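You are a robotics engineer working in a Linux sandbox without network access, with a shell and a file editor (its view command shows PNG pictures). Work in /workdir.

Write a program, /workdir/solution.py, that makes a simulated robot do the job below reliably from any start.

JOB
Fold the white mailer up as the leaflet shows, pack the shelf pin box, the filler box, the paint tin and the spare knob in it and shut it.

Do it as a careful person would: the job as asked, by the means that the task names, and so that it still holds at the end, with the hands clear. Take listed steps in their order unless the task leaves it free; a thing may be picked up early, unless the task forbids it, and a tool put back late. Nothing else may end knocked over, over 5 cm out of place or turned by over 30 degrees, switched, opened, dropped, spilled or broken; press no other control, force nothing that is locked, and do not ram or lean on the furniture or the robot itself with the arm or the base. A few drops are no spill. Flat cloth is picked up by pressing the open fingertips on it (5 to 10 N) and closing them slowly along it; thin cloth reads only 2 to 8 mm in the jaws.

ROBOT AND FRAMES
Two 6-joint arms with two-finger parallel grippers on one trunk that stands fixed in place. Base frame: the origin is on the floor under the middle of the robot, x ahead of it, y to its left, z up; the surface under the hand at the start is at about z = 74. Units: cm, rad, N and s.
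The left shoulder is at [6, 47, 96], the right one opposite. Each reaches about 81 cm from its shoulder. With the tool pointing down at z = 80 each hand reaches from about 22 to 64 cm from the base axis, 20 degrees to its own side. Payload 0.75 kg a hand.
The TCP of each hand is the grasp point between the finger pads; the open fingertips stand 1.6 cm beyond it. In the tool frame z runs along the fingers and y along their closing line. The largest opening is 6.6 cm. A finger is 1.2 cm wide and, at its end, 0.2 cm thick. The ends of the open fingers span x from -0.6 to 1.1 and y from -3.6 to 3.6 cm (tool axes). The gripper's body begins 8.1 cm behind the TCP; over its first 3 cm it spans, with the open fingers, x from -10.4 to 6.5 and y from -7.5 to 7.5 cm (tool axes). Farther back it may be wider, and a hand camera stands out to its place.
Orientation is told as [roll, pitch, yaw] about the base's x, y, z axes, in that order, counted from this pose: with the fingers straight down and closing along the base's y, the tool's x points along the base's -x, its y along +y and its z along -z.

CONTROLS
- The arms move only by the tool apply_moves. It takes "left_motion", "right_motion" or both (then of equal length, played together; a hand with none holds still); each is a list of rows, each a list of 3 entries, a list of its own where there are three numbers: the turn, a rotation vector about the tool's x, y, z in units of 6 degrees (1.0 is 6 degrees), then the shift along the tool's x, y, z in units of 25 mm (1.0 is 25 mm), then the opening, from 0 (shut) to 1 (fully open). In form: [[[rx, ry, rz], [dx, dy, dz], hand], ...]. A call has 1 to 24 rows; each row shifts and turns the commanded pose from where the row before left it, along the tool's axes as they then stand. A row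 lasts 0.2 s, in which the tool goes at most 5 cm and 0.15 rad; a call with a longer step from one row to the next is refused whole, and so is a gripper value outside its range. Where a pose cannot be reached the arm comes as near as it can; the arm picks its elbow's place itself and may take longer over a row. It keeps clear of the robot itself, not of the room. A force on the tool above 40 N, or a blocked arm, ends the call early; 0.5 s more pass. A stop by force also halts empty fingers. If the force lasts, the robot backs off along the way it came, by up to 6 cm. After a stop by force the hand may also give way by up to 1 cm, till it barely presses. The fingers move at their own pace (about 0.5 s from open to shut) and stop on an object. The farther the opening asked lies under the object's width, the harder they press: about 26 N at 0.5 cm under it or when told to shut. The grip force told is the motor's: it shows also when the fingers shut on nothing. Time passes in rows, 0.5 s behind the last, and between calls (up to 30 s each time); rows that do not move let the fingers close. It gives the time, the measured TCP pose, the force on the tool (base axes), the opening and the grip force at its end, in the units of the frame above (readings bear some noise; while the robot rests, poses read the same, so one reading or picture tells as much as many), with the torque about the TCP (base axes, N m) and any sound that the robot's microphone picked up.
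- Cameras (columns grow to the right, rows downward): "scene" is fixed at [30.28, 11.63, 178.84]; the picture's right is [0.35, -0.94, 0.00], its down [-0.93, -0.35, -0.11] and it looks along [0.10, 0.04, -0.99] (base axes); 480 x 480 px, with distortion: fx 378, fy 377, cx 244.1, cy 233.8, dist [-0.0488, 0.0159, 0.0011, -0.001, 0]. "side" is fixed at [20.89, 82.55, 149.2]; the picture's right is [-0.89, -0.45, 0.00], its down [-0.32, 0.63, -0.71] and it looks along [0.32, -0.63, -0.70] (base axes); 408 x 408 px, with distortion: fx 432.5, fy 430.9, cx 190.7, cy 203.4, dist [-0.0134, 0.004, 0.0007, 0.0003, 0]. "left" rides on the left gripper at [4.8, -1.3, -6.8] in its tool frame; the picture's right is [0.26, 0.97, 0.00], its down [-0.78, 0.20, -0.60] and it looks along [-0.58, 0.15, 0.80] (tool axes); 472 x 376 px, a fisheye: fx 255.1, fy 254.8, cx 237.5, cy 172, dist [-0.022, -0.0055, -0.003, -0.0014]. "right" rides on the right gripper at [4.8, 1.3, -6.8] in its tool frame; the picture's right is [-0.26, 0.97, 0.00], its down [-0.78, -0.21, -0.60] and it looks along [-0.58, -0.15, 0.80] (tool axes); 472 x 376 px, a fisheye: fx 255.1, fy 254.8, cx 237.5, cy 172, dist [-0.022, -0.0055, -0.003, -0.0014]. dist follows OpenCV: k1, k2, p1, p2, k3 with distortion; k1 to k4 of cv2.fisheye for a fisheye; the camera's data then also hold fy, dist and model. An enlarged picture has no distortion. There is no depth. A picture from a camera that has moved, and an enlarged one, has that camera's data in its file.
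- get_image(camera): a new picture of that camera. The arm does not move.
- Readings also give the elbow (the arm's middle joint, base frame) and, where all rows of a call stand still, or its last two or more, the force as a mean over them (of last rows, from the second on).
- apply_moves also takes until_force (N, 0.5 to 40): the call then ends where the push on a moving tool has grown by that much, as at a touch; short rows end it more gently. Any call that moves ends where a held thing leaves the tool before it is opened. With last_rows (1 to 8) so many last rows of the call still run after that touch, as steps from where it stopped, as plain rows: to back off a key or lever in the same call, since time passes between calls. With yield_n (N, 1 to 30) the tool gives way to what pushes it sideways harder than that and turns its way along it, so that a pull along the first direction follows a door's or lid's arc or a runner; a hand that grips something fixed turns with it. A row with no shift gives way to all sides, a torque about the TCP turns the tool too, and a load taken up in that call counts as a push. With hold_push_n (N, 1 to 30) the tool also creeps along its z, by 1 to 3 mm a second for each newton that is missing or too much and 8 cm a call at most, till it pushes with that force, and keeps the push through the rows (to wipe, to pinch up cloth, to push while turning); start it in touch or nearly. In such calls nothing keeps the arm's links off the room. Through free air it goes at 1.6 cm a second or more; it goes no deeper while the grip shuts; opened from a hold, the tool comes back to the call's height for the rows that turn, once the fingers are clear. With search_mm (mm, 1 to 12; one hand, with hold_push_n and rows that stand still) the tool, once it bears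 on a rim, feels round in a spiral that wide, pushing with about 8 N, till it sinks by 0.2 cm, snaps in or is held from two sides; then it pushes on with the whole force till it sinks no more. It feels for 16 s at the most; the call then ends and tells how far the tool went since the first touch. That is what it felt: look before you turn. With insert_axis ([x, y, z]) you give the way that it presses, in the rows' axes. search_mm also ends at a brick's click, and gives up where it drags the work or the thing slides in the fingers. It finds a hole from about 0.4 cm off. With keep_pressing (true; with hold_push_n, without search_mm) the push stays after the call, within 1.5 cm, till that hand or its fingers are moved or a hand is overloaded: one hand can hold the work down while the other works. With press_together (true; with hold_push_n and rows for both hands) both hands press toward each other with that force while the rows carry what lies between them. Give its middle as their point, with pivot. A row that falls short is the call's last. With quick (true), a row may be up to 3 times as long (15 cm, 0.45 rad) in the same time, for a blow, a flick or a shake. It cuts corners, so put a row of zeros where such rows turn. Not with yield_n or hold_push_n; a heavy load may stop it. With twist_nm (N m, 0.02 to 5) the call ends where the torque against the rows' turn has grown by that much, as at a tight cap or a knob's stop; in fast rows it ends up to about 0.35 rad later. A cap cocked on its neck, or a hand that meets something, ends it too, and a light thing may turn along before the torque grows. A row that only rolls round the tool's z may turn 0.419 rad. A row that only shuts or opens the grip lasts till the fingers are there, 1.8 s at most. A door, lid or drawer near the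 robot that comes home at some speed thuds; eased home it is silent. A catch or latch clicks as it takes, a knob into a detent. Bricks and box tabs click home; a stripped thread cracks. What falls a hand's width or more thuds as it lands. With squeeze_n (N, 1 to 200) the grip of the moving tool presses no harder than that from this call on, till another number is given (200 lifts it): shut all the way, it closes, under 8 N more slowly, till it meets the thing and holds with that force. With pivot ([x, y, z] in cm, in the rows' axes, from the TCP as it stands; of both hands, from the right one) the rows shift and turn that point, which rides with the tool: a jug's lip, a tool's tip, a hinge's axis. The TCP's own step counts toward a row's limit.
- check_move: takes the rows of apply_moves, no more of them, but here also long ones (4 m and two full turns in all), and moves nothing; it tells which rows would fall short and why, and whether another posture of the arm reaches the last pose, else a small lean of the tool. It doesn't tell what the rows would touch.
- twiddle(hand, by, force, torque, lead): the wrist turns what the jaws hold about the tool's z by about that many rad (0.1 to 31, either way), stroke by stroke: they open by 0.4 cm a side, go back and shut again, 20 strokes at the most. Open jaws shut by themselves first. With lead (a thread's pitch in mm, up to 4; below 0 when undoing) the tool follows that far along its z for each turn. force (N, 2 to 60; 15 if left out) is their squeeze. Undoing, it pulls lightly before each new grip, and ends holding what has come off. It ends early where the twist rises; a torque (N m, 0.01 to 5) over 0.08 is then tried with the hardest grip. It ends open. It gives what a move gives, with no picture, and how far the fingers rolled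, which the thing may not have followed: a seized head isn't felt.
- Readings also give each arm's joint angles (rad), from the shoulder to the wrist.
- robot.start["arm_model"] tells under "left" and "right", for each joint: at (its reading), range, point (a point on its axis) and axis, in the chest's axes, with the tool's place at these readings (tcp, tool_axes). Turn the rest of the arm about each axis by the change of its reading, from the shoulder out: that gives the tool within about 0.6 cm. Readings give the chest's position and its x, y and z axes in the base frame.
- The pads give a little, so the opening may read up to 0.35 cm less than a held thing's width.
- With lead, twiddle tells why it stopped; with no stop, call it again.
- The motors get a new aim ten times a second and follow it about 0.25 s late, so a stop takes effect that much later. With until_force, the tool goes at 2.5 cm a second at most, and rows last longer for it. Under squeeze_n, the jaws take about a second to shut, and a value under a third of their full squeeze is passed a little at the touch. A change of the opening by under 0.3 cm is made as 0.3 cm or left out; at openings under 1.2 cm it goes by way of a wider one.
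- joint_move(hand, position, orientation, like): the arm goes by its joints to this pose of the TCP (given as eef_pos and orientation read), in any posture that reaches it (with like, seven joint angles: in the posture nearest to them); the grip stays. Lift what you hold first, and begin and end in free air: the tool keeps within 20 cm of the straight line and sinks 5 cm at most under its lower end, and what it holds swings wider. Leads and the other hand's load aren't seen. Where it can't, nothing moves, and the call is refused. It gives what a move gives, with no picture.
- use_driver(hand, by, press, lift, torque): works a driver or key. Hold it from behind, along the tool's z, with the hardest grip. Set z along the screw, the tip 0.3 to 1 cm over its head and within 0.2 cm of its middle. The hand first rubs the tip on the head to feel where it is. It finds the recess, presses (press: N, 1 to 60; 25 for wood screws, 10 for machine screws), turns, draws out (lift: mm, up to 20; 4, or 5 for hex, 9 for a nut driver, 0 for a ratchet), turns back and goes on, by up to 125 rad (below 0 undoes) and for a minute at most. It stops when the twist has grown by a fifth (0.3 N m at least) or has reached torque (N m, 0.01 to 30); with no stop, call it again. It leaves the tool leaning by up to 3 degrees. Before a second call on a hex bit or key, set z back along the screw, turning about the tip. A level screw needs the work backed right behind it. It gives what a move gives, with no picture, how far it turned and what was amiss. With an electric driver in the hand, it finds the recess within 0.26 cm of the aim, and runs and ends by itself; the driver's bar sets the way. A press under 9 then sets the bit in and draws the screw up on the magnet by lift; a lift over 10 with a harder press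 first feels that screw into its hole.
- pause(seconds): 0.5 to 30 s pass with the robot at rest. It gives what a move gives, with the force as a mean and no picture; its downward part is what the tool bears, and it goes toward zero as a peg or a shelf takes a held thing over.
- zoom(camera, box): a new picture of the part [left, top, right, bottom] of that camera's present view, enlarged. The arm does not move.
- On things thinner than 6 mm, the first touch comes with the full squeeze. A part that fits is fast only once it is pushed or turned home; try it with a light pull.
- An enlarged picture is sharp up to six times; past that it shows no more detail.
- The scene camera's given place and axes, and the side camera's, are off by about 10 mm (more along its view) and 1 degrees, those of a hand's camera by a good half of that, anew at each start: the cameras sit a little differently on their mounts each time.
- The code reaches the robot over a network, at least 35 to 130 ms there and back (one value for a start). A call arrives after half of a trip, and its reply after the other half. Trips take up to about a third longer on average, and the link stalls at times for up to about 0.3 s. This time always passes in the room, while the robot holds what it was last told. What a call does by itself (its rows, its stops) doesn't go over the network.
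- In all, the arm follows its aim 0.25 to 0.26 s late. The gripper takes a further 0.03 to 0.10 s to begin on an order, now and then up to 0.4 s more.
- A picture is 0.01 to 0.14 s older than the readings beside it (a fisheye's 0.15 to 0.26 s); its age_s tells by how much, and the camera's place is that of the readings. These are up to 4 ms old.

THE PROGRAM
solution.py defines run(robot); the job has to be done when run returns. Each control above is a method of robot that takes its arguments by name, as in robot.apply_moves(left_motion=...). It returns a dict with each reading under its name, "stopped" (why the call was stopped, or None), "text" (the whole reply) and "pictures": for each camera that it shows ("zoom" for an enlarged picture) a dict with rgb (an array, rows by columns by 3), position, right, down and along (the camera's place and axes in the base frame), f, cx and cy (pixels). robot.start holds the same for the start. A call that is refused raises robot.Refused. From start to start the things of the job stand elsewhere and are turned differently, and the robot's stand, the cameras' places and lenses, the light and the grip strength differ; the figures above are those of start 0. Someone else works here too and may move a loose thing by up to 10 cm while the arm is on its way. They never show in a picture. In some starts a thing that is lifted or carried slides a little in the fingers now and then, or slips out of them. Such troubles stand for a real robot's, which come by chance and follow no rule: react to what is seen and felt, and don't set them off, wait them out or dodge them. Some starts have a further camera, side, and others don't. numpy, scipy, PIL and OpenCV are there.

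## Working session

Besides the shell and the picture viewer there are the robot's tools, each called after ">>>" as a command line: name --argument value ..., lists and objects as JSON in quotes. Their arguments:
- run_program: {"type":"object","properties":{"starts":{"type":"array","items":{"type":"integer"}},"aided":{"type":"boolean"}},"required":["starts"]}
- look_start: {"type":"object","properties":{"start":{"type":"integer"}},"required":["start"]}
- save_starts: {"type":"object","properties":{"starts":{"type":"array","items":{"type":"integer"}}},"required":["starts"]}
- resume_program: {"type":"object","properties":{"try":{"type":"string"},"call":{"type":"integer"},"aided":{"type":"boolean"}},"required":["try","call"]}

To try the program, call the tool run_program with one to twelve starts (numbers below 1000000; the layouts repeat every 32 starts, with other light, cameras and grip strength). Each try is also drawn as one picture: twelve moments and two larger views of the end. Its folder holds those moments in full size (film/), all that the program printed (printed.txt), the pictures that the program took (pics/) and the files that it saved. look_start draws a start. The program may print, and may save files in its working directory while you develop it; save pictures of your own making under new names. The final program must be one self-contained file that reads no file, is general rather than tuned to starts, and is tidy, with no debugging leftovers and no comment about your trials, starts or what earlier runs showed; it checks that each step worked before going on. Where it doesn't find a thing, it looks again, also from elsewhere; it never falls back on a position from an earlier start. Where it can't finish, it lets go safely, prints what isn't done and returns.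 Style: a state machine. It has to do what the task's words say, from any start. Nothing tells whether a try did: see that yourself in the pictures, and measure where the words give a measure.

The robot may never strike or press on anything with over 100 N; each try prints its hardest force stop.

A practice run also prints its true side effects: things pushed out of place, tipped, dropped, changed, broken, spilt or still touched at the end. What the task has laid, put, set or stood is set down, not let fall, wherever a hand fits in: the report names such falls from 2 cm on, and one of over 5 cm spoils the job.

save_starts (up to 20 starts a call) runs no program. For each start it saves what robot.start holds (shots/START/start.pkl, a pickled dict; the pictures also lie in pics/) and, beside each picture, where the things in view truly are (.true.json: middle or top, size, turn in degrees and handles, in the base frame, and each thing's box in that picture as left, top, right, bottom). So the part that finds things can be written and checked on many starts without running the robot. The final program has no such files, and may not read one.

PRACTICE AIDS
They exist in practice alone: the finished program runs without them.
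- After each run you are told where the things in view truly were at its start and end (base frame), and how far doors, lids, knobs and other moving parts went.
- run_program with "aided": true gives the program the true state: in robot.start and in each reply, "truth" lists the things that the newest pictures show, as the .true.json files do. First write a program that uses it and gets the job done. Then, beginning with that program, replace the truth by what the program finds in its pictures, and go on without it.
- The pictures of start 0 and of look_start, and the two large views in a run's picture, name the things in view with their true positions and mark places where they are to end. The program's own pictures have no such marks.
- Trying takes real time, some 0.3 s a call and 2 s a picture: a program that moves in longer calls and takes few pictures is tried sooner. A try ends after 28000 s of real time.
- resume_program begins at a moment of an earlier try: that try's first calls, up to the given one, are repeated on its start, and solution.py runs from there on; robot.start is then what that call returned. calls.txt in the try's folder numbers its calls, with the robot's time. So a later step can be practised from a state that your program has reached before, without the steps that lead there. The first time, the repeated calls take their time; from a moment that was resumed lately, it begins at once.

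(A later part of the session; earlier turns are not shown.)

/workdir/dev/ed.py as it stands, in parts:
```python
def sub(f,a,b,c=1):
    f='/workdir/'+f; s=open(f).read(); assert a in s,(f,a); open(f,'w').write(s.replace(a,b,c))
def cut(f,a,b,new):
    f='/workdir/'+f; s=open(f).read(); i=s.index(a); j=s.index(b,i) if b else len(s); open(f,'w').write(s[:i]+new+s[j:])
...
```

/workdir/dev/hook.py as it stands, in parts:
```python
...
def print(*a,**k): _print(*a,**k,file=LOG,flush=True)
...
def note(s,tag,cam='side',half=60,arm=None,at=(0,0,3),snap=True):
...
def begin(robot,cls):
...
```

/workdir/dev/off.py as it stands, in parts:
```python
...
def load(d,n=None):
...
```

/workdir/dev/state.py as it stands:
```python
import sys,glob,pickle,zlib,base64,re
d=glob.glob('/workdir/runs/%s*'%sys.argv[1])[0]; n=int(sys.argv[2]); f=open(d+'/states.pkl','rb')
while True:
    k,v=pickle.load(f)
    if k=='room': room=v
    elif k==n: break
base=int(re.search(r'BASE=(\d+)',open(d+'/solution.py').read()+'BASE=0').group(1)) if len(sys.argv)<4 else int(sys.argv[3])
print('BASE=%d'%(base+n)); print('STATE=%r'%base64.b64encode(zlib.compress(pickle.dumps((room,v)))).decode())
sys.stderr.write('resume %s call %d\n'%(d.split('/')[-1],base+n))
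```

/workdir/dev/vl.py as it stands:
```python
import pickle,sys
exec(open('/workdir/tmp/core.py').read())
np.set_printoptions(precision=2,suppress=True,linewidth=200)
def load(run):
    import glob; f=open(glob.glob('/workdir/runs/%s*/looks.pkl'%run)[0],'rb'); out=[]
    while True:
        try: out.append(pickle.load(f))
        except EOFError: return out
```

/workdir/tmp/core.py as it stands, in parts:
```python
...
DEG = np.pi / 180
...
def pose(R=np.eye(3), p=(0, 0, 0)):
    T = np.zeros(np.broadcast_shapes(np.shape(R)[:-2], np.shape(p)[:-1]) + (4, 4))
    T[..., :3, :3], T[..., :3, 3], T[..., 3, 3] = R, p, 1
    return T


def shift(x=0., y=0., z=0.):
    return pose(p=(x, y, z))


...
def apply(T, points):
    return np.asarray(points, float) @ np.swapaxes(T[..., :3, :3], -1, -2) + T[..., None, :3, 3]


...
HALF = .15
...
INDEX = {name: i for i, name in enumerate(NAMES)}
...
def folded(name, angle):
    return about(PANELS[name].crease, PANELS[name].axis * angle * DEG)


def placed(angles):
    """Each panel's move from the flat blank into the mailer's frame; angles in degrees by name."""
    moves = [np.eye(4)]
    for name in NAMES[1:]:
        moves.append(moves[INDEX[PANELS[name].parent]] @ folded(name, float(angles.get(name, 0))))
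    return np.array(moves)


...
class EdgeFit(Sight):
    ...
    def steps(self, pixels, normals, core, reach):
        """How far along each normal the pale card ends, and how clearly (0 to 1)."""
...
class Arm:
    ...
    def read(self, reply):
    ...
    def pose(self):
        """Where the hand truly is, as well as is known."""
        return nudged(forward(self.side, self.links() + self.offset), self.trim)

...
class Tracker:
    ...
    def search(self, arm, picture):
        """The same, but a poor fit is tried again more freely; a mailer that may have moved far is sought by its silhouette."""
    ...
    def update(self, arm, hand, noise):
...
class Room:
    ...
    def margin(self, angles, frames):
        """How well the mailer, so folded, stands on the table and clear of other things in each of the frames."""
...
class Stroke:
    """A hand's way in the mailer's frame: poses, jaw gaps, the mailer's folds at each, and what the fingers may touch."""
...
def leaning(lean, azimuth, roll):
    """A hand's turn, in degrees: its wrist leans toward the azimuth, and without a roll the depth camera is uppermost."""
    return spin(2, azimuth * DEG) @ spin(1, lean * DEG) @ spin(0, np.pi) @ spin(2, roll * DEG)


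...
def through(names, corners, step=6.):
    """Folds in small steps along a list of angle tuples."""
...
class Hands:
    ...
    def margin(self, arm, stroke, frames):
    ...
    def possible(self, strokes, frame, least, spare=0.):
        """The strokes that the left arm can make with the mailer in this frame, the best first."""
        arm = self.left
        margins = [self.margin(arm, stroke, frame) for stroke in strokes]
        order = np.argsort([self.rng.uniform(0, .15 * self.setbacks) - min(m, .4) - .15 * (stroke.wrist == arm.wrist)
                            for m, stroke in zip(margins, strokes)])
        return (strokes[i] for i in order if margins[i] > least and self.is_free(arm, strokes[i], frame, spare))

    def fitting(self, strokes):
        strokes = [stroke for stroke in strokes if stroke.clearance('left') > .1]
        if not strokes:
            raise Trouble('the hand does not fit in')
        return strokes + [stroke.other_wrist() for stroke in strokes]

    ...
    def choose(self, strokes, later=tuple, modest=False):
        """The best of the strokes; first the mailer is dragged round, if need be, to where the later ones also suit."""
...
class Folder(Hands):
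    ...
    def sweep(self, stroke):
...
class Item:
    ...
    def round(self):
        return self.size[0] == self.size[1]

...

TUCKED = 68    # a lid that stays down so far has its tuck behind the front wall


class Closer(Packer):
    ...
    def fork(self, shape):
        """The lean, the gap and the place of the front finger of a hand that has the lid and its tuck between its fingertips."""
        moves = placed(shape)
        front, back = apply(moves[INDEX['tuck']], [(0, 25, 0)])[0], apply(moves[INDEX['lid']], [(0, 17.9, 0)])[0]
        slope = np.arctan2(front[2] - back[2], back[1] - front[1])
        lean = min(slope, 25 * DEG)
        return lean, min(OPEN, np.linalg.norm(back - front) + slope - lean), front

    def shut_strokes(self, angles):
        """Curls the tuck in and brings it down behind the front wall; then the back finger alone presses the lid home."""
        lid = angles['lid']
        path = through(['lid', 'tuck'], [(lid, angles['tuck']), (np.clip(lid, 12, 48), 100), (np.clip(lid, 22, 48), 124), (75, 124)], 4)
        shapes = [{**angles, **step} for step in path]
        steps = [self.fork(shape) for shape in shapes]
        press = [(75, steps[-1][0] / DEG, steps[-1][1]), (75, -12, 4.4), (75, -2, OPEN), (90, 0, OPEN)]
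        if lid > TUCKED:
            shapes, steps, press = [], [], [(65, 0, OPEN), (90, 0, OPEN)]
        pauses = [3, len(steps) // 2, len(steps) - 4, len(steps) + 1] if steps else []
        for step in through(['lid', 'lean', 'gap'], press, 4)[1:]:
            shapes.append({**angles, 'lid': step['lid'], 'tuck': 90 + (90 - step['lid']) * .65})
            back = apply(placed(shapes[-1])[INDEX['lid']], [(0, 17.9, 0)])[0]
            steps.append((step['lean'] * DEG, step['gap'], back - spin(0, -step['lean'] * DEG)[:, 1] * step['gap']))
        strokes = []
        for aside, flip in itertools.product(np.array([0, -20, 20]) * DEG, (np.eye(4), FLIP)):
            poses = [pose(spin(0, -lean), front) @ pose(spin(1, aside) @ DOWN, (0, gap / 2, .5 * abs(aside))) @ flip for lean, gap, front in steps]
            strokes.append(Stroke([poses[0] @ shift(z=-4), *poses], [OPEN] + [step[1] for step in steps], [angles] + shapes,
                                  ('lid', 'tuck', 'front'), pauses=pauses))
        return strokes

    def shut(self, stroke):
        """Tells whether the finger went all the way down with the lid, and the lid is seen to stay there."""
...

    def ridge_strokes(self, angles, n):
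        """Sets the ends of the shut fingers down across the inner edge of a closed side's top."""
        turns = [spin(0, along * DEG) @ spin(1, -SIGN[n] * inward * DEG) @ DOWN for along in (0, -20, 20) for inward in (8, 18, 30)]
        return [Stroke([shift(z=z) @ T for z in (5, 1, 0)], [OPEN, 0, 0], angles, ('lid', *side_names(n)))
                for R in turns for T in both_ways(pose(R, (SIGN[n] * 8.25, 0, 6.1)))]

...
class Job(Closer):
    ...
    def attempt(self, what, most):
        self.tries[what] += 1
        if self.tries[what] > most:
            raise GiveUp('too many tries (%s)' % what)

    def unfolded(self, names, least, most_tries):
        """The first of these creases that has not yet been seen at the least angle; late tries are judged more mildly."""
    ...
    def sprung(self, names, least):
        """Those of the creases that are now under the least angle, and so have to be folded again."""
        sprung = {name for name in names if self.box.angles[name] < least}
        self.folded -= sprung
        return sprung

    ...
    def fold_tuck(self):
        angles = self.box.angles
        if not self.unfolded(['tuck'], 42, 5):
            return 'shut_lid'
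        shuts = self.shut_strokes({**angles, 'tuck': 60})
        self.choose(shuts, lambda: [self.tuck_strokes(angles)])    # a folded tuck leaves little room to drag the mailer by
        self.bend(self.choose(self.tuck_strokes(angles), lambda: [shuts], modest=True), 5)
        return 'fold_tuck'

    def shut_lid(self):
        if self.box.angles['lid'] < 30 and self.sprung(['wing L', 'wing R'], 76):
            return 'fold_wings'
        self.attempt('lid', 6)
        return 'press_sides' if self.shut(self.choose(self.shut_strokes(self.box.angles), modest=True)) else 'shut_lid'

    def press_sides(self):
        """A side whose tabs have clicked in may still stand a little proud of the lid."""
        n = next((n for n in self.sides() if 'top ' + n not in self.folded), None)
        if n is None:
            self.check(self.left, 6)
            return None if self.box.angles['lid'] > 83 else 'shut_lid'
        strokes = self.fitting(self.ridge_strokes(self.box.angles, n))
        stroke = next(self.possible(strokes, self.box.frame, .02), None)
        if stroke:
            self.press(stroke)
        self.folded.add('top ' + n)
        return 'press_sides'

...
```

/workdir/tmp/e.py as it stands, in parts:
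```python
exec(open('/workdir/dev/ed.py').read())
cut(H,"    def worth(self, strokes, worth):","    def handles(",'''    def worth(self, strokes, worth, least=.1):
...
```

```bash
cd /workdir && sed -n 330,460p src/60_hands.py; cat dev/r.sh dev/e6.py dev/off.py dev/ed.py; ls dev
```

```text
        if not len(goals):
            raise Trouble('no place is found for the mailer')
        far = abs(wrap(SPOTS[0, 0, :, 2, None] - goals[:, 2])).min(1)
        price = price + self.rng.uniform(0, 20 * self.setbacks, price.shape)
        price[start] = np.inf
        totals = np.array([total + 200 * far + 2 * price for _, total, _ in plans])
        if np.isinf(totals.min()):
            raise Trouble('the mailer cannot be brought into reach')
        i, *cell = np.unravel_index(totals.argmin(), totals.shape)
        self.drag(plans[i][0], plans[i][2], tuple(cell), start)

    def drag(self, handle, back, cell, start):
        arm, spots = self.left, []
        while cell != start:
            spots.insert(0, SPOTS[cell])
            i, j, k = np.subtract(cell, back[cell])
            cell = (i, j, k % SPOTS.shape[2])
        self.fumbles[handle.name] += 1
        self.pinch(arm, handle)
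        self.fumbles[handle.name] = 0
        spots = np.array([self.box.spot] + (spots or [SPOTS[start]]))
        spots[:, 2] = np.unwrap(spots[:, 2])
        for _ in range(2):
            spots[1:-1] = (spots[:-2] + 2 * spots[1:-1] + spots[2:]) / 4
        held = inv(self.box.frame) @ arm.aimed_pose()
        way = shift(z=self.box.x[3] + .1) @ on_table(spots) @ held
        if {'outer L', 'outer R'} <= self.box.locked:    # its contents would creep about if it slid flat on the table
            way = [way[0], shift(z=.8) @ way[0], *shift(z=1.5) @ way, *(shift(z=z) @ way[-1] for z in (1, .5, 0))]
        try:
            arm.trace(way[1:], speed=2.2)
        finally:
            now = arm.pose() @ inv(held)
            self.box.disturb(1, 3, [now[0, 3], now[1, 3], np.arctan2(now[1, 0], now[0, 0])])
        self.let_go(arm, handle.gaps[0])
        self.box.expect({handle.name: max(self.box.angles[handle.name], sprung_back(handle.shapes[-1][handle.name]))}, 4)
        self.look(arm)

    # holding and pinching

    def hold(self, stroke):
        """The right hand's open fingers press the mailer down by a flap, or with their sides by two ears or a closed side."""
        arm, holds = self.right, (self.best_hold(stroke, self.box.frame, spare) for spare in (.7, 0, -.7))
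        T = next((T for T in holds if T is not None), None)
        if T is None:
            raise Trouble('the right hand finds no hold')
        n, high = 'LR'[int(T[0, 3] > 0)], T[2, 3] > 3
        self.lift_hold()
        views = self.box.frame @ ([pose(leaning(lean, 90 - 90 * SIGN[n] + aside, 0), (SIGN[n] * x, -1, 10))
                                   for x in (14, 17) for lean in (45, 54) for aside in (0, -20, 20)] if high else [shift(z=3.5) @ T])
        ease = np.minimum(reach_margin('right', views[:, None], 1), free_distance('right', inverse('right', views), OPEN, self.obstacles(arm)) / 20)
        self.travel(arm, views[np.minimum(ease, .1).argmax()], OPEN, 1)
        self.box.look(arm)
        if high:
            closed = 'outer ' + n in self.box.locked
            if not closed:
                T = ear_tops(self.box.angles, n)[0] @ pose(T[:3, :3]) @ shift(*-FLANK)
            arm.jaws(RIDGE_GAP if closed else OPEN, rows=1)
            self.travel(arm, self.box.frame @ shift(z=2.2) @ T, wrist=1)
        self.holding = True
        self.trace(arm, [shift(z=1) @ T])
        self.trace(arm, [T], push=19 if high else 15, speed=.35)
        arm.level()
        if high:
            self.box.disturb(.4, 2)
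            self.box.expect({name: self.box.angles[name] for name in ('front', 'back', 'outer ' + n, 'front ear ' + n, 'back ear ' + n)}, 7)
        self.note('held', arm=arm)

    def draw_walls(self, n, goal):
        """The right hand's fingers, lying on side n's ears, close and sink so that the walls come to these angles."""
        arm, box = self.right, self.box
        steps = through(list(goal), [[box.angles[wall] for wall in goal], list(goal.values())], 2.5)
        frames, widths = map(np.array, zip(*[ear_tops({**box.angles, **step}, n) for step in steps]))
        self.trace(arm, frames @ inv(frames[0]) @ inv(box.frame) @ arm.aimed_pose(), arm.grip + widths - widths[0])
        arm.level()
        box.disturb(.3, 1.5)
        box.expect(goal, 6)

    def lift_hold(self):
        arm = self.right
        if self.holding:
            arm.push, self.holding = 0., False
            arm.line(shift(z=2.2 if self.box.locked else 5) @ arm.aimed_pose())
            self.box.disturb(.5, 2)
            self.box.expect({wall: min(self.box.angles[wall], 83) for wall in ('front', 'back')}, 6)

    def release(self):
        if self.holding:
            self.lift_hold()
            self.park(self.right)

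    def reach(self, arm, stroke):
        """Goes to where a stroke begins and takes a close look there."""
        if self.holding and (stroke.holds is None or self.keeps_from(arm, stroke, self.box.frame, self.right.outline()) < 1.5):
            self.release()
        if not self.holding:
            self.make_room(arm)
        self.travel(arm, self.box.frame @ stroke.poses[0], stroke.gaps[0], stroke.wrist)
        if stroke.holds is not None and not self.holding:
            self.hold(stroke)
        self.box.disturb(.3, 1)
        self.look(arm)
        if stroke.rest:
            self.undertake(stroke.rest)

    def pinch(self, arm, stroke):
        self.reach(arm, stroke)
        self.trace(arm, stroke.poses[:2], speed=1.3)
        arm.jaws(0, 26, 6)
        self.box.disturb(.5, 3)
        if not .08 < arm.gap < 1.3:
            raise Trouble('the card is not between the fingers')
        arm.gripping = True

    def let_go(self, arm, gap, back=4.):
        arm.relax()
        arm.jaws(gap)
        arm.line(arm.aimed_pose() @ shift(z=-back))

    def back_off(self, arm):
        """Lets go of whatever the hand has or holds down, and draws it up."""
        pressing = self.holding and arm is self.right
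        arm.relax()
        arm.aim = arm.links()
        steps = [lambda: arm.jaws(min(OPEN, arm.gap + 2.5)), arm.resync, lambda: arm.line(shift(z=2) @ arm.aimed_pose() @ shift(z=-5))]
        for step in [self.lift_hold] if pressing else steps:
            try:
                step()
            except (Trouble, self.robot.Refused) as trouble:
                print('While backing off:', trouble)
# usage: r.sh EXP RUN n [lines] ; needs "BASE=" in that run's solution.py if it was itself resumed
cd /workdir; cat src/[1-8]*.py > tmp/core.py; python dev/state.py $2 $3 > tmp/st.py; cat tmp/core.py dev/hook.py tmp/st.py dev/$1.py > solution.py; python dev/fake.py 29 2>&1 | tail -8; tail -${4:-12} tmp/log.txt | cut -c1-200
def run(robot):
    j=begin(robot,Job)
    try: j.run()
    except SystemExit: pass
    j.note('end'); print('END t=%.0f cpu=%.0f wall=%.0f'%(j.robot.t,time.process_time(),time.time()-T0))
exec(open('/workdir/dev/vl.py').read())
import json,os,time
FORMED={'front':89,'back':89,**{k+' '+n:v for n in 'LR' for k,v in(('outer',90),('top',88),('inner',92),('front ear',90),('back ear',90))}}
def job(n,cls,angles={}):
    st=pickle.load(open(f'/workdir/shots/{n}/start.pkl','rb')); T={t['name']:t for t in json.load(open(f'/workdir/shots/{n}/pics/000_scene.true.json'))['things']}
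    r=type('R',(),dict(start=st))(); j=cls(r); P=st['pictures']['scene']; M=T['white mailer']; j.box.x[:3]=[*M['centre'][:2],M['yaw']*DEG]
    j.room=Room(TopView(P,camera_pose(P)),j.box.spot,j.box.angles); j.box.expect(angles,1); j.items=make_items()
    for it in j.items: t=T[it.name]; it.frame=shift(z=.4)@on_table([*t['centre'][:2],t['yaw']*DEG])
    if 'shallow blue tray' in T: t=T['shallow blue tray']; j.room.tray=np.array([*t['centre'][:2],t['yaw']*DEG])
    return j
def load(d,n=None):
    import glob
    f=open((glob.glob('/workdir/runs/%s'%d+'*'*(d[-1]!='/')) if isinstance(d,str) else ['/workdir/tmp/d%d'%d])[0]+'/states.pkl','rb')
    while True:
        try: k,v=pickle.load(f)
        except EOFError: break
        if k=='room': room=v
        else:
            S=v
            if k==n: break
    j=Job(type('R',(),dict(start=pickle.load(open('/workdir/shots/0/start.pkl','rb'))))()); j.__dict__.update(S['j']); j.box.__dict__.update(S['box']); j.room=Room.__new__(Room); j.room.__dict__.update(room); j.room.taken=j.room.free_above<=0; j.truth=S['truth']
    for i,d in zip(j.items,S['items']): i.__dict__.update(d)
    for k,a in j.arms.items(): a.__dict__.update(S['arms'][k]); a.sample=j.robot.start['pictures'][k]
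    print('spot',j.box.spot/[1,1,DEG],'front',j.room.front,'tray',j.room.tray[:2],'leaflet',j.room.tall[:,:2].min(0),j.room.tall[:,1].max(),{''.join(w[0] for w in k.split()):round(v) for k,v in j.box.angles.items() if abs(v)>1 and k not in j.box.locked}); return j
def show(tag,w):
    print(tag,(w>.1).sum(),' '.join('%d:%d'%(y,c) for y,c in zip(range(-180,180,10),(w>.1).sum((0,1))) if c), *((SPOTS[w>.1].min(0)[:2],SPOTS[w>.1].max(0)[:2]) if (w>.1).any() else ''))
def pic(f):
    P=json.load(open(f+'.json')); P['rgb']=cv2.imread(f+'.png')[...,::-1].copy(); return P
def rebuilt(run,n,home,spot,angles,f='010_scene'):
    j=job(n,Job); P=pic('/workdir/runs/%s/pics/%s'%(run,f)); v=TopView(P,camera_pose(P)); flat=dict.fromkeys(NAMES[1:],0.); t=np.array(home)*[1,1,DEG]
    sp=v.find(v.only(v.white),faces(flat),t,6,t[2]+np.arange(-5,6,5)*DEG)[0]; j.room=Room(TopView(P,shift(*(t-sp)[:2])@camera_pose(P)),t,flat)
    j.box.x[:3]=np.array(spot)*[1,1,DEG]; j.box.expect(angles,1); print('front',j.room.front,'tray',j.room.tray[:2],'leaflet',j.room.tall[:,:2].min(0),j.room.tall[:,1].max()); return j
def sub(f,a,b,c=1):
    f='/workdir/'+f; s=open(f).read(); assert a in s,(f,a); open(f,'w').write(s.replace(a,b,c))
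def cut(f,a,b,new):
    f='/workdir/'+f; s=open(f).read(); i=s.index(a); j=s.index(b,i) if b else len(s); open(f,'w').write(s[:i]+new+s[j:])
K,M,V,A,R,P,H,F,HK='src/10_kin.py src/20_model.py src/30_vision.py src/40_arm.py src/45_room.py src/50_plan.py src/60_hands.py src/70_fold.py dev/hook.py'.split()
PK='src/75_pack.py'; LD='src/78_lid.py'; J='src/80_job.py'
all.sh
b.sh
cr.py
cs.py
dbg.py
e1.py
e2.py
e3.py
e4.py
e5.py
e6.py
e7.py
e8.py
ed.py
expo.py
fake.py
fcal.py
final.py
fz.sh
hook.py
i1.py
i10.py
i10.sh
i2.py
i3.py
i4.py
i5.py
i6.py
i7.py
i8.py
i9.py
it.py
it2.py
j1.py
j2.py
j3.py
j4.py
j5.py
j6.py
k1.py
k2.py
lg.sh
lib0.py
lib1.py
mont.py
o66.py
off.py
p1.py
p2.py
p3.py
p4.py
p5.py
p6.py
pc.py
pk.py
pp.py
probe.py
prof.sh
r.sh
s1.py
s2.py
s3.py
s4.py
s5.py
s6.py
sh1.py
sh2.py
sh3.py
state.py
sum.py
sv.py
t1.py
t10.py
t11.py
t12.py
t13.py
t14.py
t15.py
t16.py
t17.py
t18.py
t19.py
t2.py
t20.py
t3.py
t4.py
t5.py
t6.py
t7.py
t8.py
t9.py
top.py
tr.py
v1.py
v2.py
v3.py
v4.py
vis0.py
vl.py
x1.py
```

```bash
cd /workdir && awk '/STATE shut_lid/{f=1} f' runs/090_start108/log.txt; grep -n "FLANK" src/10_kin.py; sed -n '/^def finger_corners/,/^def body_distance/p' src/10_kin.py; grep -B8 -A10 Trouble runs/090_start108/log.txt; grep -h -A1 "spare e" runs/090*/log.txt | grep taken | awk '{print $3}' | tr '\n' ' '; cat dev/e8.py; cat dev/hook.py
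```

```text
STATE shut_lid t=1265 n=734 cpu=79 wall=1490
 stroke  {} w1 m0.40
  look739l  0.60/55 est [48.2 12.3] -48 T=65~3 wR=86~30 TRUE [48.3, 12.6, 74.1] -48 T=60 wL=95 wR=89
  shut -2/71@741 gap 6.36 Fz -1 TRUE [48.3, 12.6, 74.1] -48 L=2 T=65 wL=95 wR=89
  shut 18/114@743 gap 4.17 Fz 2 TRUE [48.3, 12.6, 74.1] -48 L=18 T=99 wL=95 wR=89
  shut 56/124@746 gap 3.75 Fz 5 TRUE [48.3, 12.8, 74.1] -48 L=59 T=106 wL=95 wR=89
  TEXT 748 stopped in row 5 (left hand): the held thing left the tool; the commanded pose is now the measured one
  shut 75/124@750 gap 3.50 Fz -2 TRUE [49.1, 13.1, 74.1] -48 L=73 T=102 wL=95 wR=89
  shut 90/90@752 gap 6.58 Fz 5 TRUE [49.1, 13.1, 74.1] -48 L=80 T=99 wL=95 wR=89
  pressed@754 gap 6.58 Fz 12 TRUE [48.9, 13.3, 74.1] -49 L=92 T=88 wL=95 wR=89
  look759l  0.64/144 est [48.6 13.3] -49 T=77~2 wR=86~30 TRUE [48.8, 13.4, 74.1] -49 L=92 T=88 wL=95? wR=89
STATE press_sides t=1300 n=759 cpu=87 wall=1545
 stroke  {} w1 m0.51
  look762l  0.70/131 est [48.8 13.1] -49 T=77~2 TRUE [48.8, 13.4, 74.1] -49 L=92 T=88 wL=95 wR=89?
  ridge@765 gap 1.74 Fz 23 TRUE [48.8, 13.4, 74.1] -49 L=92 T=88 wL=95 wR=89?
   TOPS {'top L': 93.1, 'top R': 83.1} [-8.25  0.    6.1 ] [-0.14  0.   -0.99]
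STATE press_sides t=1315 n=766 cpu=88 wall=1557
 stroke  {} w1 m0.37
  look769l  0.77/60 est [48.8 13.3] -48 T=77~2 wR=37~2 TRUE [48.9, 13.5, 74.1] -49 L=92 T=88 wL=95? wR=89
  ridge@773 gap 0.81 Fz 21 TRUE [48.9, 13.4, 74.1] -49 L=91 T=88 wL=95? wR=89
   TOPS {'top L': 93.1, 'top R': 83.1} [8.25 0.   6.1 ] [ 0.5   0.   -0.87]
STATE press_sides t=1324 n=774 cpu=89 wall=1566
  look777l  0.71/138 est [48.6 13.2] -50 T=77~29 wR=38~2 TRUE [48.7, 13.5, 74.1] -50 L=91 T=88 wL=95 wR=89
The mailer is folded, packed and shut.
  end@779 gap 6.61 Fz 2 TRUE [48.7, 13.5, 74.1] -50 L=91 T=88? wL=95 wR=89?
END t=1331 cpu=89 wall=1572
126:FLANK = np.array([1.14, 0, -3.2])    # where the fingers' sides lie on an edge
def finger_corners(gap):
    return np.array([[x, s * (gap / 2 + y), z] for s in (1, -1)
                     for x, y, z in ((-.5, 0, 0), (.5, 0, 0), (-2.2, 2.9, -6.5), (1.5, 2.9, -6.5))])


def arm_outline(side, q, gap):
    """Points on an arm and its hand, for the other arm to keep clear of."""
    elbow, wrist = elbow_and_wrist(side, q)
    corners = np.vstack([body_corners(side), finger_corners(gap)])
    spine = np.vstack([np.linspace(SHOULDER[side], elbow, 8), np.linspace(elbow, wrist, 10)])
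    return np.vstack([apply(forward(side, q), corners), *(spine + 4 * e for e in np.vstack([np.eye(3), -np.eye(3)]))])


def segment_distance(a, b, points):
    length = np.linalg.norm(b - a, axis=-1, keepdims=True)
    way = (b - a) / length
    along = way @ points.T - dot(a, way)
    square = (points ** 2).sum(1) - 2 * a @ points.T + dot(a, a)
    return np.sqrt(abs(square - along ** 2 + (along - np.clip(along, 0, length)) ** 2))
  put@533 gap 3.11 Fz 3 TRUE [36.0, 11.5, 74.1] 70 
STATE pack_things t=916 n=534 cpu=56 wall=1013
  items538l  | filler e0.06 [-0.1  0.2 -0.1]
  taken@543 gap 2.44 Fz 3 TRUE [36.0, 11.5, 74.1] 70 
  look548l  0.62/89 est [35.9 11.5] 70  TRUE [36.0, 11.5, 74.1] 70 
  put@552 gap 3.22 Fz 3 TRUE [36.0, 11.5, 74.1] 70 
STATE pack_things t=946 n=553 cpu=57 wall=1039
  items557r  | pin e0.06 [-0.4 -0.2 -0.1]
Trouble while packing the things: the shelf pin box is not between the fingers
   at take < pack < pack_things < step Trouble
  trouble@561 gap 6.61 Fz 2 TRUE [36.0, 11.5, 74.1] 70 
STATE pack_things t=962 n=561 cpu=58 wall=1051
  look568l  0.74/139 est [35.7 11.5] 70  TRUE [36.0, 11.5, 74.1] 70 
  items572r  | pin e0.16 [-0.7  0.1 -0. ]
STATE pack_things t=982 n=572 cpu=59 wall=1067
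  items575r  | pin e0.05 [-0.8 -0.2 -0.1]
  taken@579 gap 3.50 Fz 5 TRUE [36.0, 11.5, 74.1] 70 
  put@586 gap 4.31 Fz 2 TRUE [36.0, 11.5, 74.1] 70 
STATE pack_things t=1002 n=587 cpu=60 wall=1089
  items591l  | pin e0.06 [-0.2  0.2 -0. ]
2.89 2.92 2.91 2.91 2.89 2.89 2.92 2.90 2.92 2.89 2.90 2.90 2.89 2.92 2.90 2.90 2.90 2.93 2.91 2.90 2.88 2.91 2.92 2.92 _click=Folder.click; NC=[0]
def click_(s,stroke):
    k=NC[0]; NC[0]+=1
    if k!=int(s.robot.start['left_eef_pos'][0]*100+.5)%8 or k>1: return _click(s,stroke)
    n=stroke.name[-1]; print(' SABOTAGE'); s.left.jaws(1.2); s.left.wait(4); s.let_go(s.left,3,7); s.release(); s.check(s.left,10,hidden=['top '+n,'front ear '+n,'back ear '+n])
Folder.click=click_
def run(robot):
    j=begin(robot,Job)
    try: j.run()
    except SystemExit: pass
    j.note('end'); print('END t=%.0f cpu=%.0f wall=%.0f'%(j.robot.t,time.process_time(),time.time()-T0))


# ======== dev hook
import pickle, os
np.set_printoptions(precision=2,suppress=True,linewidth=200)
TN={'front':'front wall','back':'back wall','lid':'lid','tuck':'tuck flap'}
for s_,w_ in(('L','left'),('R','right')):
    TN.update({'front ear '+s_:w_+' front ear','back ear '+s_:w_+' back ear','wing '+s_:w_+' lid wing','outer '+s_:w_+' outer wall','top '+s_:w_+' wall top','inner '+s_:w_+' inner wall'})
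SN={k:''.join(w[0] for w in k.split()) if ' ' in k else k[0].upper() for k in TN}
_print=print; LOG=open('log.txt','w')
BASE_=globals().get('BASE',0)
def print(*a,**k): _print(*a,**k,file=LOG,flush=True)
OPT=dict(truth=False,looks=False,snap=True,say=True)
class Spy:
    def __init__(s,r):
        s.r=r; s.start=r.start; s.Refused=r.Refused; s.truth={}; s.fresh=set(); s.t=0; s.n=0; s.fake=getattr(r,'fake',0) is True; s.take(r.start)
        if 'left_eef_pos' not in s.start: s.start=s.pause(seconds=.5)
    def take(s,r):
        s.t=r.get('time',s.t)
        if 'right_torque' in r: s.last=r
        if r.get('truth'): s.fresh={t['name'] for t in r['truth']}
        for t in r.get('truth',[]): s.truth[t['name']]=t
        for w in r.get('text','').splitlines() if 'left_torque' in r and not s.fake else ():
            if w.strip() and not re.match(r'time:|left_|right_|chest|heard|.*joints allow|stops so far|.*\.png',w): print('  TEXT',s.n,w[:260])
        if OPT.get('calls') and 'left_torque' in r: print('  call',s.n,r['time'],r['left_joint angles'],r['left_wrist_force'])
        for w in re.findall(r'(?im)^.*(?:sound|click|heard|thud).*$',r.get('text','')): print('  SOUND',s.n,w[:150])
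        return r
    def __getattr__(s,k):
        def f(**a): s.n+=1; return s.take(getattr(s.r,k)(**a))
        return f
    def angles(s): return {k:s.truth['white mailer '+v]['now'] for k,v in TN.items() if 'white mailer '+v in s.truth}
    def spot(s): t=s.truth['white mailer']; return np.array([*t['centre'][:2],t['yaw']*DEG])
    def say(s):
        if 'white mailer' not in s.truth: return ''
        t=s.truth['white mailer']
        return 'TRUE %s %.0f%s '%(t['centre'],t['yaw'],' tilt %d'%t['tilt'] if t['tilt'] else '')+' '.join('%s=%.0f%s'%(SN[k],v,'' if 'white mailer '+TN[k] in s.fresh else '?') for k,v in s.angles().items() if abs(v)>1.5 and not(JOB and k in JOB[0].box.locked and 78<v<102))
IMS=[]
def keep(im,tag=''):
    im=cv2.resize(np.ascontiguousarray(im[...,::-1]),(300,int(300*im.shape[0]/im.shape[1])),interpolation=cv2.INTER_AREA); im=np.vstack([im,np.zeros((300-im.shape[0],300,3),np.uint8)])
    cv2.putText(im,'%d %s'%(len(IMS),tag),(3,14),0,.5,(0,0,255),1); IMS.append(im); k=(len(IMS)-1)//16; L=IMS[16*k:]
    cv2.imwrite('m%s.png'%(k or ''),np.vstack([np.hstack((L+[L[0]*0]*3)[i:i+4]) for i in range(0,len(L),4)]))
def drawn(P,f):
    im=P['rgb'].copy()
    for u,g in zip(f['pixels'],f['good']) if f else (): cv2.circle(im,tuple(int(v+.5) for v in u),1,(0,200,0) if g>.2 else (255,0,0),-1)
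    return im
_fit,_look=Tracker.search,Tracker.look
def fit_(s,arm,P):
    s.was=s.frame; f=_fit(s,arm,P); s.last=(P,f); a=f['fitter'] if f else EdgeFit(P,*s.prior(arm,s.hand(arm))); s.args=dict(picture=P,camera=a.camera,pivot=a.pivot,angles=dict(a.angles),spread=a.spread); return f
DUMP=open('looks.pkl','wb')
FZ=np.random.default_rng(int(os.environ['FUZZ'])) if os.environ.get('FUZZ') else None
def fuzz(s,r):
    j=JOB[0]; s.x[:3]+=np.minimum(s.slide,[1,1,.1])*.6*FZ.normal(size=3); r.r.pried=FZ.uniform(20,30)
    for k,v in s.angles.items():
        if s.doubt[k]>8 and v!=12 and k not in s.locked and not(k=='lid' and v>80): s.angles[k]=v+FZ.normal()*2-6*(k in('front','back') and v==41)
    if FZ.random()<.012 and not j.holding and r.n>20 and traceback.extract_stack()[-3].name=='look':
        for _ in range(50):
            a=FZ.uniform(0,7); t=s.spot+np.r_[np.array([np.cos(a),np.sin(a)])*FZ.uniform(4,10),FZ.normal()*.2]
            if j.room.margin(s.angles,on_table(t))>-1: s.x[:3]=t; print('MOVED',t/[1,1,DEG]); LIMIT['troubles']+=1; raise Unseen('moved')
def look_(s,arm,*a):
    r=arm.robot
    if r.fake and FZ: fuzz(s,r)
    if r.fake: s.slide=np.zeros(3); s.outcomes=[]; s.doubt=dict.fromkeys(s.doubt,1); s.angles={k:(r.r.pried if v==12 else v) for k,v in s.angles.items()}; return True
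    ok=_look(s,arm,*a); P,f=s.last
    T={k:v for k,v in r.angles().items() if 'white mailer '+TN[k] in r.fresh}
    if OPT['looks'] or not ok or any(abs(s.angles[k]-v)>8 and s.doubt[k]<3 and k not in s.locked for k,v in T.items()): keep(drawn(P,f),'look %d'%r.n)
    if OPT['say'] or not ok: print('  look%d%s %s %.2f/%d est %s %.0f'%(r.n,arm.side[0],'' if ok else 'FAIL',f['share'] if f else 0,f['good'].sum() if f else 0,s.x[:2].round(1),wrap(s.x[2])/DEG),' '.join('%s=%.0f~%.0f'%(SN[k],v,s.doubt[k]) for k,v in s.angles.items() if k not in s.locked and (abs(v-T.get(k,v))>3 if T else abs(v)>1.5)),r.say())
    rec=dict(s.args,truth=T,n=r.n,side=arm.side,frame=s.was,spot=r.spot() if 'white mailer' in r.fresh else None)
    pickle.dump(rec,DUMP); DUMP.flush(); save()
    return ok
Tracker.search,Tracker.look=fit_,look_
def rt(j,tag,side='right'):
    r=j.robot; a=j.arms[side]; a.read({**r.last,'text':''}); T=j.box.hand(a)
    print('  ',tag,side[0],'at',T[:3,3].round(2),'tilt %.1f'%(T[2,1]/DEG),'cmd',(wrap(a.q-inverse(side,a.command,a.wrist))/DEG).round(1),'F',a.force.round(),'M',j.box.frame[:3,:3].T@r.last[side+'_torque'])
def note(s,tag,cam='side',half=60,arm=None,at=(0,0,3),snap=True):
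    r=s.robot; arm=arm or s.left
    if r.fake: return
    if OPT['snap'] and snap:
        P=r.start['pictures'].get(cam) if 'pictures' in r.start else None
        P=s.cams.get(cam) or s.cams['scene']; cam=cam if cam in s.cams else 'scene'
        u,v=np.clip(project(P,camera_pose(P),(arm.pose()[:3,3]*.6+apply(s.box.frame,[at])[0]*.4)[None])[0],half,P['rgb'].shape[0]-half)
        keep(r.zoom(camera=cam,box=[int(x) for x in(u-half,v-half,u+half,v+half)])['pictures']['zoom']['rgb'],tag)
    else: r.get_image(camera=arm.side)
    print('  %s@%d gap %.2f Fz %.0f'%(tag,r.n,arm.gap,arm.force[2]),r.say()); save()
Hands.note=note
_drag=Hands.drag
_press=Closer.press
def press_(s,stroke): _press(s,stroke); print('   TOPS',{k:v for k,v in s.robot.angles().items() if k[:3]=='top'},stroke.poses[2,:3,3],stroke.poses[2,:3,2])
Closer.press=press_
def drag_(s,handle,back,cell,start):
    print('drag by',handle.name,'to',SPOTS[cell]/[1,1,DEG]); _drag(s,handle,back,cell,start)
Hands.drag=drag_
_spot=Packer.spot_items; NP=[0]
def spot_(s,arm,items,near):
    r=s.robot
    if r.fake:
        for it in items:
            if it.frame is None: t=r.truth[it.name]; it.frame=shift(z=.4)@on_table([*t['centre'][:2],t['yaw']*DEG])
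        return items
    P=arm.picture(); arm.picture=lambda:P; out=_spot(s,arm,items,near); del arm.picture; im=P['rgb'].copy(); txt=''
    pickle.dump(dict(picture=P,camera=arm.pose()@arm.mount,mount=arm.mount,near=near,n=r.n,truth={k:r.truth[k] for k in r.fresh}),open('items.pkl','ab'))
    for it in items:
        t=r.truth.get(it.name)
        if it in out:
            cv2.polylines(im,[cv2.convexHull(project(P,arm.pose()@arm.mount,apply(it.frame,it.outline())).astype(np.int32))],True,(255,255,0),1)
            txt+=' | %s e%.2f %s%s'%(it.name.split()[-2],it.error,(it.frame[:3,3]-([*t['centre'][:2],t['foot_top_z'][0]] if t else 0)).round(1),' LYING'*(it.size!=it.sizes[0]))
        else: txt+=' | %s NONE'%it.name
    keep(im,'items %d'%r.n); print('  items%d%s'%(r.n,arm.side[0]),txt); save(); return out
Packer.spot_items=spot_
JOB=[]; SAVED=open('states.pkl','wb'); ROOMS=[]
def save():
    if not JOB or JOB[0].room is None: return
    j=JOB[0]; drop=lambda o,*k:{a:b for a,b in o.__dict__.items() if a not in k}
    if j.room is not None and not(ROOMS and ROOMS[-1] is j.room): ROOMS.append(j.room); pickle.dump(('room',j.room.__dict__),SAVED)
    pickle.dump((j.robot.n,dict(j=drop(j,'robot','arms','left','right','box','room','cams','items','carried','upset'),items=[drop(i,'colours') for i in j.items],box=drop(j.box,'arms','last','args'),arms={k:drop(a,'robot','picture','sample','partner') for k,a in j.arms.items()},
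        cams={k:{**c,'rgb':np.zeros(c['rgb'].shape[:2]+(0,))} for k,c in j.cams.items()},truth=j.robot.truth)),SAVED); SAVED.flush()
def begin(robot,cls):
    r=Spy(robot)
    if r.fake: Item.fits=Knob.fits=lambda s,g:True
    j=cls(r); j.cams={}; JOB.append(j)
    if 'STATE' in globals():
        import zlib,base64; room,S=pickle.loads(zlib.decompress(base64.b64decode(STATE)))
        j.__dict__.update(S['j']); j.box.__dict__.update(S['box']); j.cams=S['cams']; r.truth=S['truth']; j.room=Room.__new__(Room); j.room.__dict__.update(room); j.room.taken=j.room.free_above<=0
        for i,d in zip(j.items,S.get('items',[])): i.__dict__.update({k:v for k,v in d.items() if k!='slot'})
        for k,a in j.arms.items():
            a.__dict__.update(S['arms'][k]); a.sample=a.picture()
            if r.fake: r.r.p[k]=apply(a.command,[-TIP])[0]; r.r.R[k]=a.command[:3,:3]; r.r.st[k+'_joint angles']=list(np.insert(a.q,2,0))
        print('restored',r.say()); return j
    j.cams={c:p for c,p in r.start['pictures'].items() if c in('side','scene')}
    return j
import time,traceback
_step=Job.step; LIMIT=dict(troubles=int(os.environ.get('TROUBLES',8)),stop=None)
def step_(s):
    print('STATE',s.state,'t=%.0f n=%d cpu=%.0f wall=%.0f'%(s.robot.t,s.robot.n,time.process_time(),time.time()-T0)); save()
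    if s.state==LIMIT['stop']: raise SystemExit
    _step(s)
    if s.upset:
        print('   at',' < '.join('%s'%f.name for f in traceback.extract_tb(s.upset.__traceback__)[::-1][:7]),type(s.upset).__name__); s.note('trouble'); save(); LIMIT['troubles']-=1
        if LIMIT['troubles']<0: raise GiveUp('dev limit')
Job.step=step_; T0=time.time()
_reach=Hands.reach
def reach_(s,arm,stroke): print(' stroke',getattr(stroke,'name',''),{SN[k]:round(v) for k,v in stroke.rest.items()},'w%d m%.2f'%(stroke.wrist,s.margin(arm,stroke,s.box.frame))); _reach(s,arm,stroke)
Hands.reach=reach_
_survey=Hands.survey
def survey_(j,*a):
    r=j.robot
    if not r.fake: print(' survey'); return _survey(j,*a)
    if j.room is None:
        if j.setbacks<int(os.environ.get('BLIND',0)) or FZ and FZ.random()<.2: raise Trouble('moved out of sight')
        P=j.cams['scene']; v=TopView(P,camera_pose(P)); flat=dict.fromkeys(NAMES[1:],0.); t=r.r.home; sp=v.find(v.only(v.white),faces(flat),t,6,t[2]+np.arange(-5,6,5)*DEG)[0]
        j.room=Room(TopView(P,shift(*(t-sp)[:2])@camera_pose(P)),t,flat); j.box.x[:3]=r.spot()
        if FZ:
            j.room.front+=FZ.normal()*.7; j.room.place_tray(j.room.tray+FZ.normal(size=3)*[.5,.5,.03])
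            for _ in range(200*(FZ.random()<.7)):
                t=FZ.uniform([34,19,-np.pi],[51,45,np.pi]); p=apply(on_table(t),card(flat))
                if j.room.margin(flat,on_table(t))>0 and p[:,0].min()>j.room.front+1: j.box.x[:3]=t; break
            print('HOME',j.box.spot/[1,1,DEG])
    j.park(j.right); j.overview(j.left)
Hands.survey=survey_
```

```bash
cd /workdir && for f in runs/06[4-9]*/log.txt runs/09*/log.txt; do grep -B2 -m1 "STATE shut_lid" $f | grep look | grep -oE " T=[0-9]+(~[0-9]+)?" | tr -d '\n'; echo -n ";"; done; echo; cp -r src keep/src_090; python - <<'E'
exec(open('/workdir/dev/ed.py').read())
sub(LD,"[(0, 25, 0)]","[(0, 25.4, 0)]")
sub(LD,"(np.clip(lid, 12, 48), 100), (np.clip(lid, 22, 48), 124), (75, 124)], 4)","(max(lid, 12), 100), (max(lid, 22), CURLED), (74, CURLED)], 4)")
sub(LD,"press = [(75, steps[-1][0] / DEG","press = [(74, steps[-1][0] / DEG")
sub(LD,"TUCKED = 68    # a lid that stays down so far has its tuck behind the front wall\n","TUCKED = 68     # a lid that stays down so far has its tuck behind the front wall\nCURLED = 130    # the tuck's angle on its way there\n")
sub(LD,"    def ridge_strokes(",'''    def open_strokes(self, angles):
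        """Pushes a half-shut lid back upright, with the side of the shut fingers against the tuck's free edge."""
        there, back = through(['lid'], [angles['lid'] + 7, -13], 4), through(['lid'], [-13, 20], 4)
        shapes, strokes = [{**angles, **step} for step in there + back], []
        edges = [apply(placed(shape)[INDEX['tuck']], [(0, 27, HALF)])[0] for shape in shapes]
        for lean, azimuth, roll in itertools.product((40, 28), (-90, -115, -65), (0, 90, 180, -90)):
            poses = [pose(leaning(lean, azimuth, roll), edge + leaning(lean, azimuth, 0) @ (1.1, 0, 2.5)) for edge in edges]
            strokes.append(Stroke([poses[0] @ shift(z=-5), *poses, poses[-1] @ shift(z=-5)], 0, [angles, *shapes, shapes[-1]],
                                  ('lid', 'tuck'), peak=1 + len(there), rest={'lid': 6, 'tuck': angles['tuck']}))
        return strokes

    def ridge_strokes(''')
sub(J,"self.unfolded(['tuck'], 42, 5)","self.unfolded(['tuck'], 54, 4 + self.tries['lid'])")
cut(J,"    def shut_lid(self):","    def press_sides",'''    def shut_lid(self):
        angles = self.box.angles
        if angles['lid'] < 30 and self.sprung(['wing L', 'wing R'], 76):
            return 'fold_wings'
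        self.attempt('lid', 10)
        if 22 < angles['lid'] <= TUCKED:    # the tuck can be curled in only while the lid stands upright
            self.sweep(self.choose(self.open_strokes(angles), modest=True))
            self.folded.discard('tuck')
            return 'fold_tuck' if angles['lid'] <= 22 else 'shut_lid'
        return 'press_sides' if self.shut(self.choose(self.shut_strokes(angles), modest=True)) else 'shut_lid'

''')
E
cat src/[1-8]*.py > tmp/core.py; cat > dev/l1.py <<'E'
exec(open('/workdir/dev/off.py').read())
import glob,re
for d in sorted(glob.glob('/workdir/runs/090_*')):
    n=int(re.search(r'STATE shut_lid t=\d+ n=(\d+)',open(d+'/log.txt').read()).group(1))
    j=load(d.split('/')[-1]+'/',n); t=time.time(); out=[]
    for L,T in((41,64),(52,51),(64,50)):
        j.box.angles.update(lid=L,tuck=T)
        S=j.fitting(j.open_strokes(j.box.angles)); P=list(j.possible(S,j.box.frame,.02,-.5))
        out.append((len(S),len(P),round(max([j.margin(j.left,s,j.box.frame) for s in P],default=-1),2)))
    print('   ',d[-12:],out,round(time.time()-t,1))
E
OMP_NUM_THREADS=1 python dev/l1.py | cut -c1-150
```

```text
;; T=60; T=61; T=68~2 T=60; T=59;; T=61; T=58~1 T=61; T=60; T=59; T=61; T=62; T=60;; T=61; T=60; T=62; T=60; T=61; T=61; T=62; T=62; T=62; T=62; T=60; T=69~1 T=61; T=60; T=60; T=60; T=60; T=57; T=60; T=61; T=61; T=61; T=60; T=68~3 T=60; T=60; T=61; T=61; T=60; T=61; T=60; T=61; T=59; T=60; T=61;
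spot [ 48.41  12.14 -48.34] front 33.0 tray [ 49.5 -16.5] leaflet [75. -6.] 42.0 {'t': 61, 'wR': 91, 'wL': 93}Traceback (most recent call last):
  File "/workdir/dev/l1.py", line 9, in <module>
    out.append((len(S),len(P),round(max([j.margin(j.left,s,j.box.frame) for s in P],default=-1),2)))
                              ~~~~~^^^^^^^^^^^^^^^^^^^^^^^^^^^^^^^^^^^^^^^^^^^^^^^^^^^^^^^^^^^^^^^
TypeError: type numpy.ndarray doesn't define __round__ method
```

```bash
cd /workdir && sed -i 's/round(max(\[j.margin(j.left,s,j.box.frame) for s in P\],default=-1),2)/round(float(max([j.margin(j.left,s,j.box.frame) for s in P],default=-1)),2)/' dev/l1.py; OMP_NUM_THREADS=1 python dev/l1.py | grep -v spot | cut -c1-150
cat > dev/e9.py <<'E'
_ss=Closer.shut_strokes; _sh=Closer.shut; NS=[0]
def sh_(s,stroke):
    global CURLED
    NS[0]+=1
    try: return _sh(s,stroke)
    finally: CURLED=GOOD
Closer.shut=sh_; GOOD=CURLED; CURLED=88
def run(robot):
    j=begin(robot,Job)
    try: j.run()
    except SystemExit: pass
    j.note('end'); print('END t=%.0f cpu=%.0f wall=%.0f'%(j.robot.t,time.process_time(),time.time()-T0))
E
sh dev/r.sh e6 090_start118 636
```

```text
    090_start105 [(48, 24, 0.38), (48, 24, 0.33), (48, 24, 0.31)] 0.7
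    090_start108 [(48, 24, 0.37), (48, 24, 0.33), (48, 24, 0.31)] 0.7
    090_start112 [(48, 22, 0.47), (48, 22, 0.43), (48, 22, 0.39)] 0.7
    090_start113 [(48, 28, 0.42), (48, 26, 0.4), (48, 26, 0.36)] 0.8
    090_start114 [(48, 30, 0.55), (48, 28, 0.5), (48, 28, 0.46)] 0.8
    090_start115 [(48, 13, 0.48), (48, 10, 0.44), (48, 10, 0.41)] 0.6
    090_start117 [(48, 23, 0.47), (48, 21, 0.43), (48, 21, 0.39)] 0.7
    090_start118 [(48, 26, 0.52), (48, 23, 0.48), (48, 23, 0.44)] 0.7
    090_start119 [(48, 25, 0.54), (48, 21, 0.5), (48, 21, 0.46)] 0.8
    090_start120 [(48, 22, 0.46), (48, 22, 0.43), (48, 22, 0.39)] 0.7
    /090_start84 [(48, 22, 0.48), (48, 22, 0.44), (48, 22, 0.4)] 0.7
    /090_start95 [(48, 24, 0.51), (48, 24, 0.47), (48, 24, 0.43)] 0.7
FAKE ok 30 calls 28.39999999999993
STATE fold_tuck t=0 n=4 cpu=1 wall=0
STATE shut_lid t=0 n=4 cpu=1 wall=0
 stroke  {} w1 m0.33
STATE press_sides t=17 n=18 cpu=1 wall=0
 stroke  {} w1 m0.61
   TOPS {'top L': 93.3, 'top R': 0} [8.25 0.   6.1 ] [ 0.14  0.   -0.99]
STATE press_sides t=21 n=24 cpu=1 wall=0
 stroke  {} w1 m0.40
   TOPS {'top L': 93.3, 'top R': 0} [-8.25  0.    6.1 ] [-0.31  0.   -0.95]
STATE press_sides t=24 n=29 cpu=1 wall=1
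The mailer is folded, packed and shut.
END t=28 cpu=2 wall=1resume 090_start118 call 636
```

>>> resume_program --try "090_start118" --call 636 --aided true

```text
start 118: the program ran to its end; ended at 1172 s after 52 calls; force stops 0; side effects: none; picture: runs/091_start118/film.png
truly, at the start (base frame, cm): white mailer middle [41.3, 24.6, 74.1], turned -92.0 degrees; shelf pin box middle [42.0, -19.9, 75.4], turned -147.0 degrees; white mailer inside top [41.7, 24.6, 74.3], turned -92.0 degrees; filler box middle [34.9, -22.9, 75.3], turned -64.0 degrees; paint tin middle [37.3, -11.5, 75.5], turned -151.0 degrees; spare knob middle [30.5, -14.8, 75.5], turned -151.0 degrees; shallow blue tray middle [36.4, -17.5, 74.7], turned -151.0 degrees; white mailer right front ear middle [32.7, 14.1, 74.1], turned to -0.0 degrees (shut 90.0, open 0.0); white mailer front wall middle [33.0, 24.9, 74.1], turned to 0.0 degrees (shut 90.0, open 0.0); white mailer right outer wall middle [40.8, 12.9, 74.1], turned to -0.0 degrees (shut 90.0, open 0.0); white mailer right wall top middle [40.7, 9.6, 74.1], turned to 0.0 degrees (shut 90.0, open 0.0); white mailer right inner wall middle [40.6, 6.5, 74.1], turned to 0.0 degrees (shut 90.0, open 0.0); white mailer right back ear middle [49.0, 13.5, 74.1], turned to 0.0 degrees (shut 90.0, open 0.0); white mailer back wall middle [49.6, 24.3, 74.1], turned to -0.0 degrees (shut 90.0, open 0.0); white mailer left front ear middle [33.6, 35.8, 74.1], turned to -0.0 degrees (shut 90.0, open 0.0); white mailer left outer wall middle [41.7, 36.4, 74.1], turned to -0.0 degrees (shut 90.0, open 0.0)
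truly, at the end (base frame, cm): white mailer middle [44.9, 14.8, 74.2], turned 140.0 degrees; shelf pin box middle [41.2, 16.8, 75.3], turned -129.0 degrees; white mailer inside top [44.6, 14.5, 74.3], turned 140.0 degrees; filler box middle [48.3, 11.9, 75.2], turned 48.0 degrees; paint tin middle [43.3, 12.6, 75.4], turned 145.0 degrees; spare knob middle [46.1, 15.1, 75.4], turned 165.0 degrees; white mailer right wall top middle [38.4, 20.4, 79.9], turned to 93.0 degrees (shut 90.0, open 0.0); white mailer right front ear middle [40.4, 22.7, 76.9], turned to 89.5 degrees (shut 90.0, open 0.0); shallow blue tray middle [35.7, -18.2, 74.7], turned -148.0 degrees; white mailer right outer wall middle [38.2, 20.6, 77.1], turned to 89.5 degrees (shut 90.0, open 0.0); white mailer right lid wing middle [39.0, 19.8, 77.6], turned to 90.3 degrees (shut 90.0, open 0.0); white mailer right inner wall middle [38.7, 20.1, 77.1], turned to 86.3 degrees (shut 90.0, open 0.0); white mailer right back ear middle [36.5, 18.1, 76.9], turned to 89.5 degrees (shut 90.0, open 0.0); white mailer front wall middle [48.4, 19.0, 77.0], turned to 89.2 degrees (shut 90.0, open 0.0); white mailer tuck flap middle [48.2, 18.7, 76.9], turned to 88.3 degrees (shut 90.0, open 0.0); white mailer lid middle [44.9, 14.8, 79.7], turned to 91.2 degrees (shut 90.0, open 0.0)
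truly, parts that move: white mailer right front ear turns from 90 (shut) to 0 (open) degrees: -0 at the start, -5.4 to 155 on the way, 89.5 at the end; white mailer front wall turns from 90 (shut) to 0 (open) degrees: 0 at the start, -0.1 to 137.8 on the way, 89.2 at the end; white mailer right outer wall turns from 90 (shut) to 0 (open) degrees: -0 at the start, -0.2 to 90.4 on the way, 89.5 at the end; white mailer right wall top turns from 90 (shut) to 0 (open) degrees: 0 at the start, -0.8 to 99.6 on the way, 93 at the end; white mailer right inner wall turns from 90 (shut) to 0 (open) degrees: 0 at the start, 0 to 99.8 on the way, 86.3 at the end; white mailer right back ear turns from 90 (shut) to 0 (open) degrees: 0 at the start, -6.7 to 151.8 on the way, 89.5 at the end; white mailer back wall turns from 90 (shut) to 0 (open) degrees: -0 at the start, -0.3 to 137.9 on the way, 91.3 at the end; white mailer left front ear turns from 90 (shut) to 0 (open) degrees: -0 at the start, -3.5 to 156.8 on the way, 89.5 at the end
```

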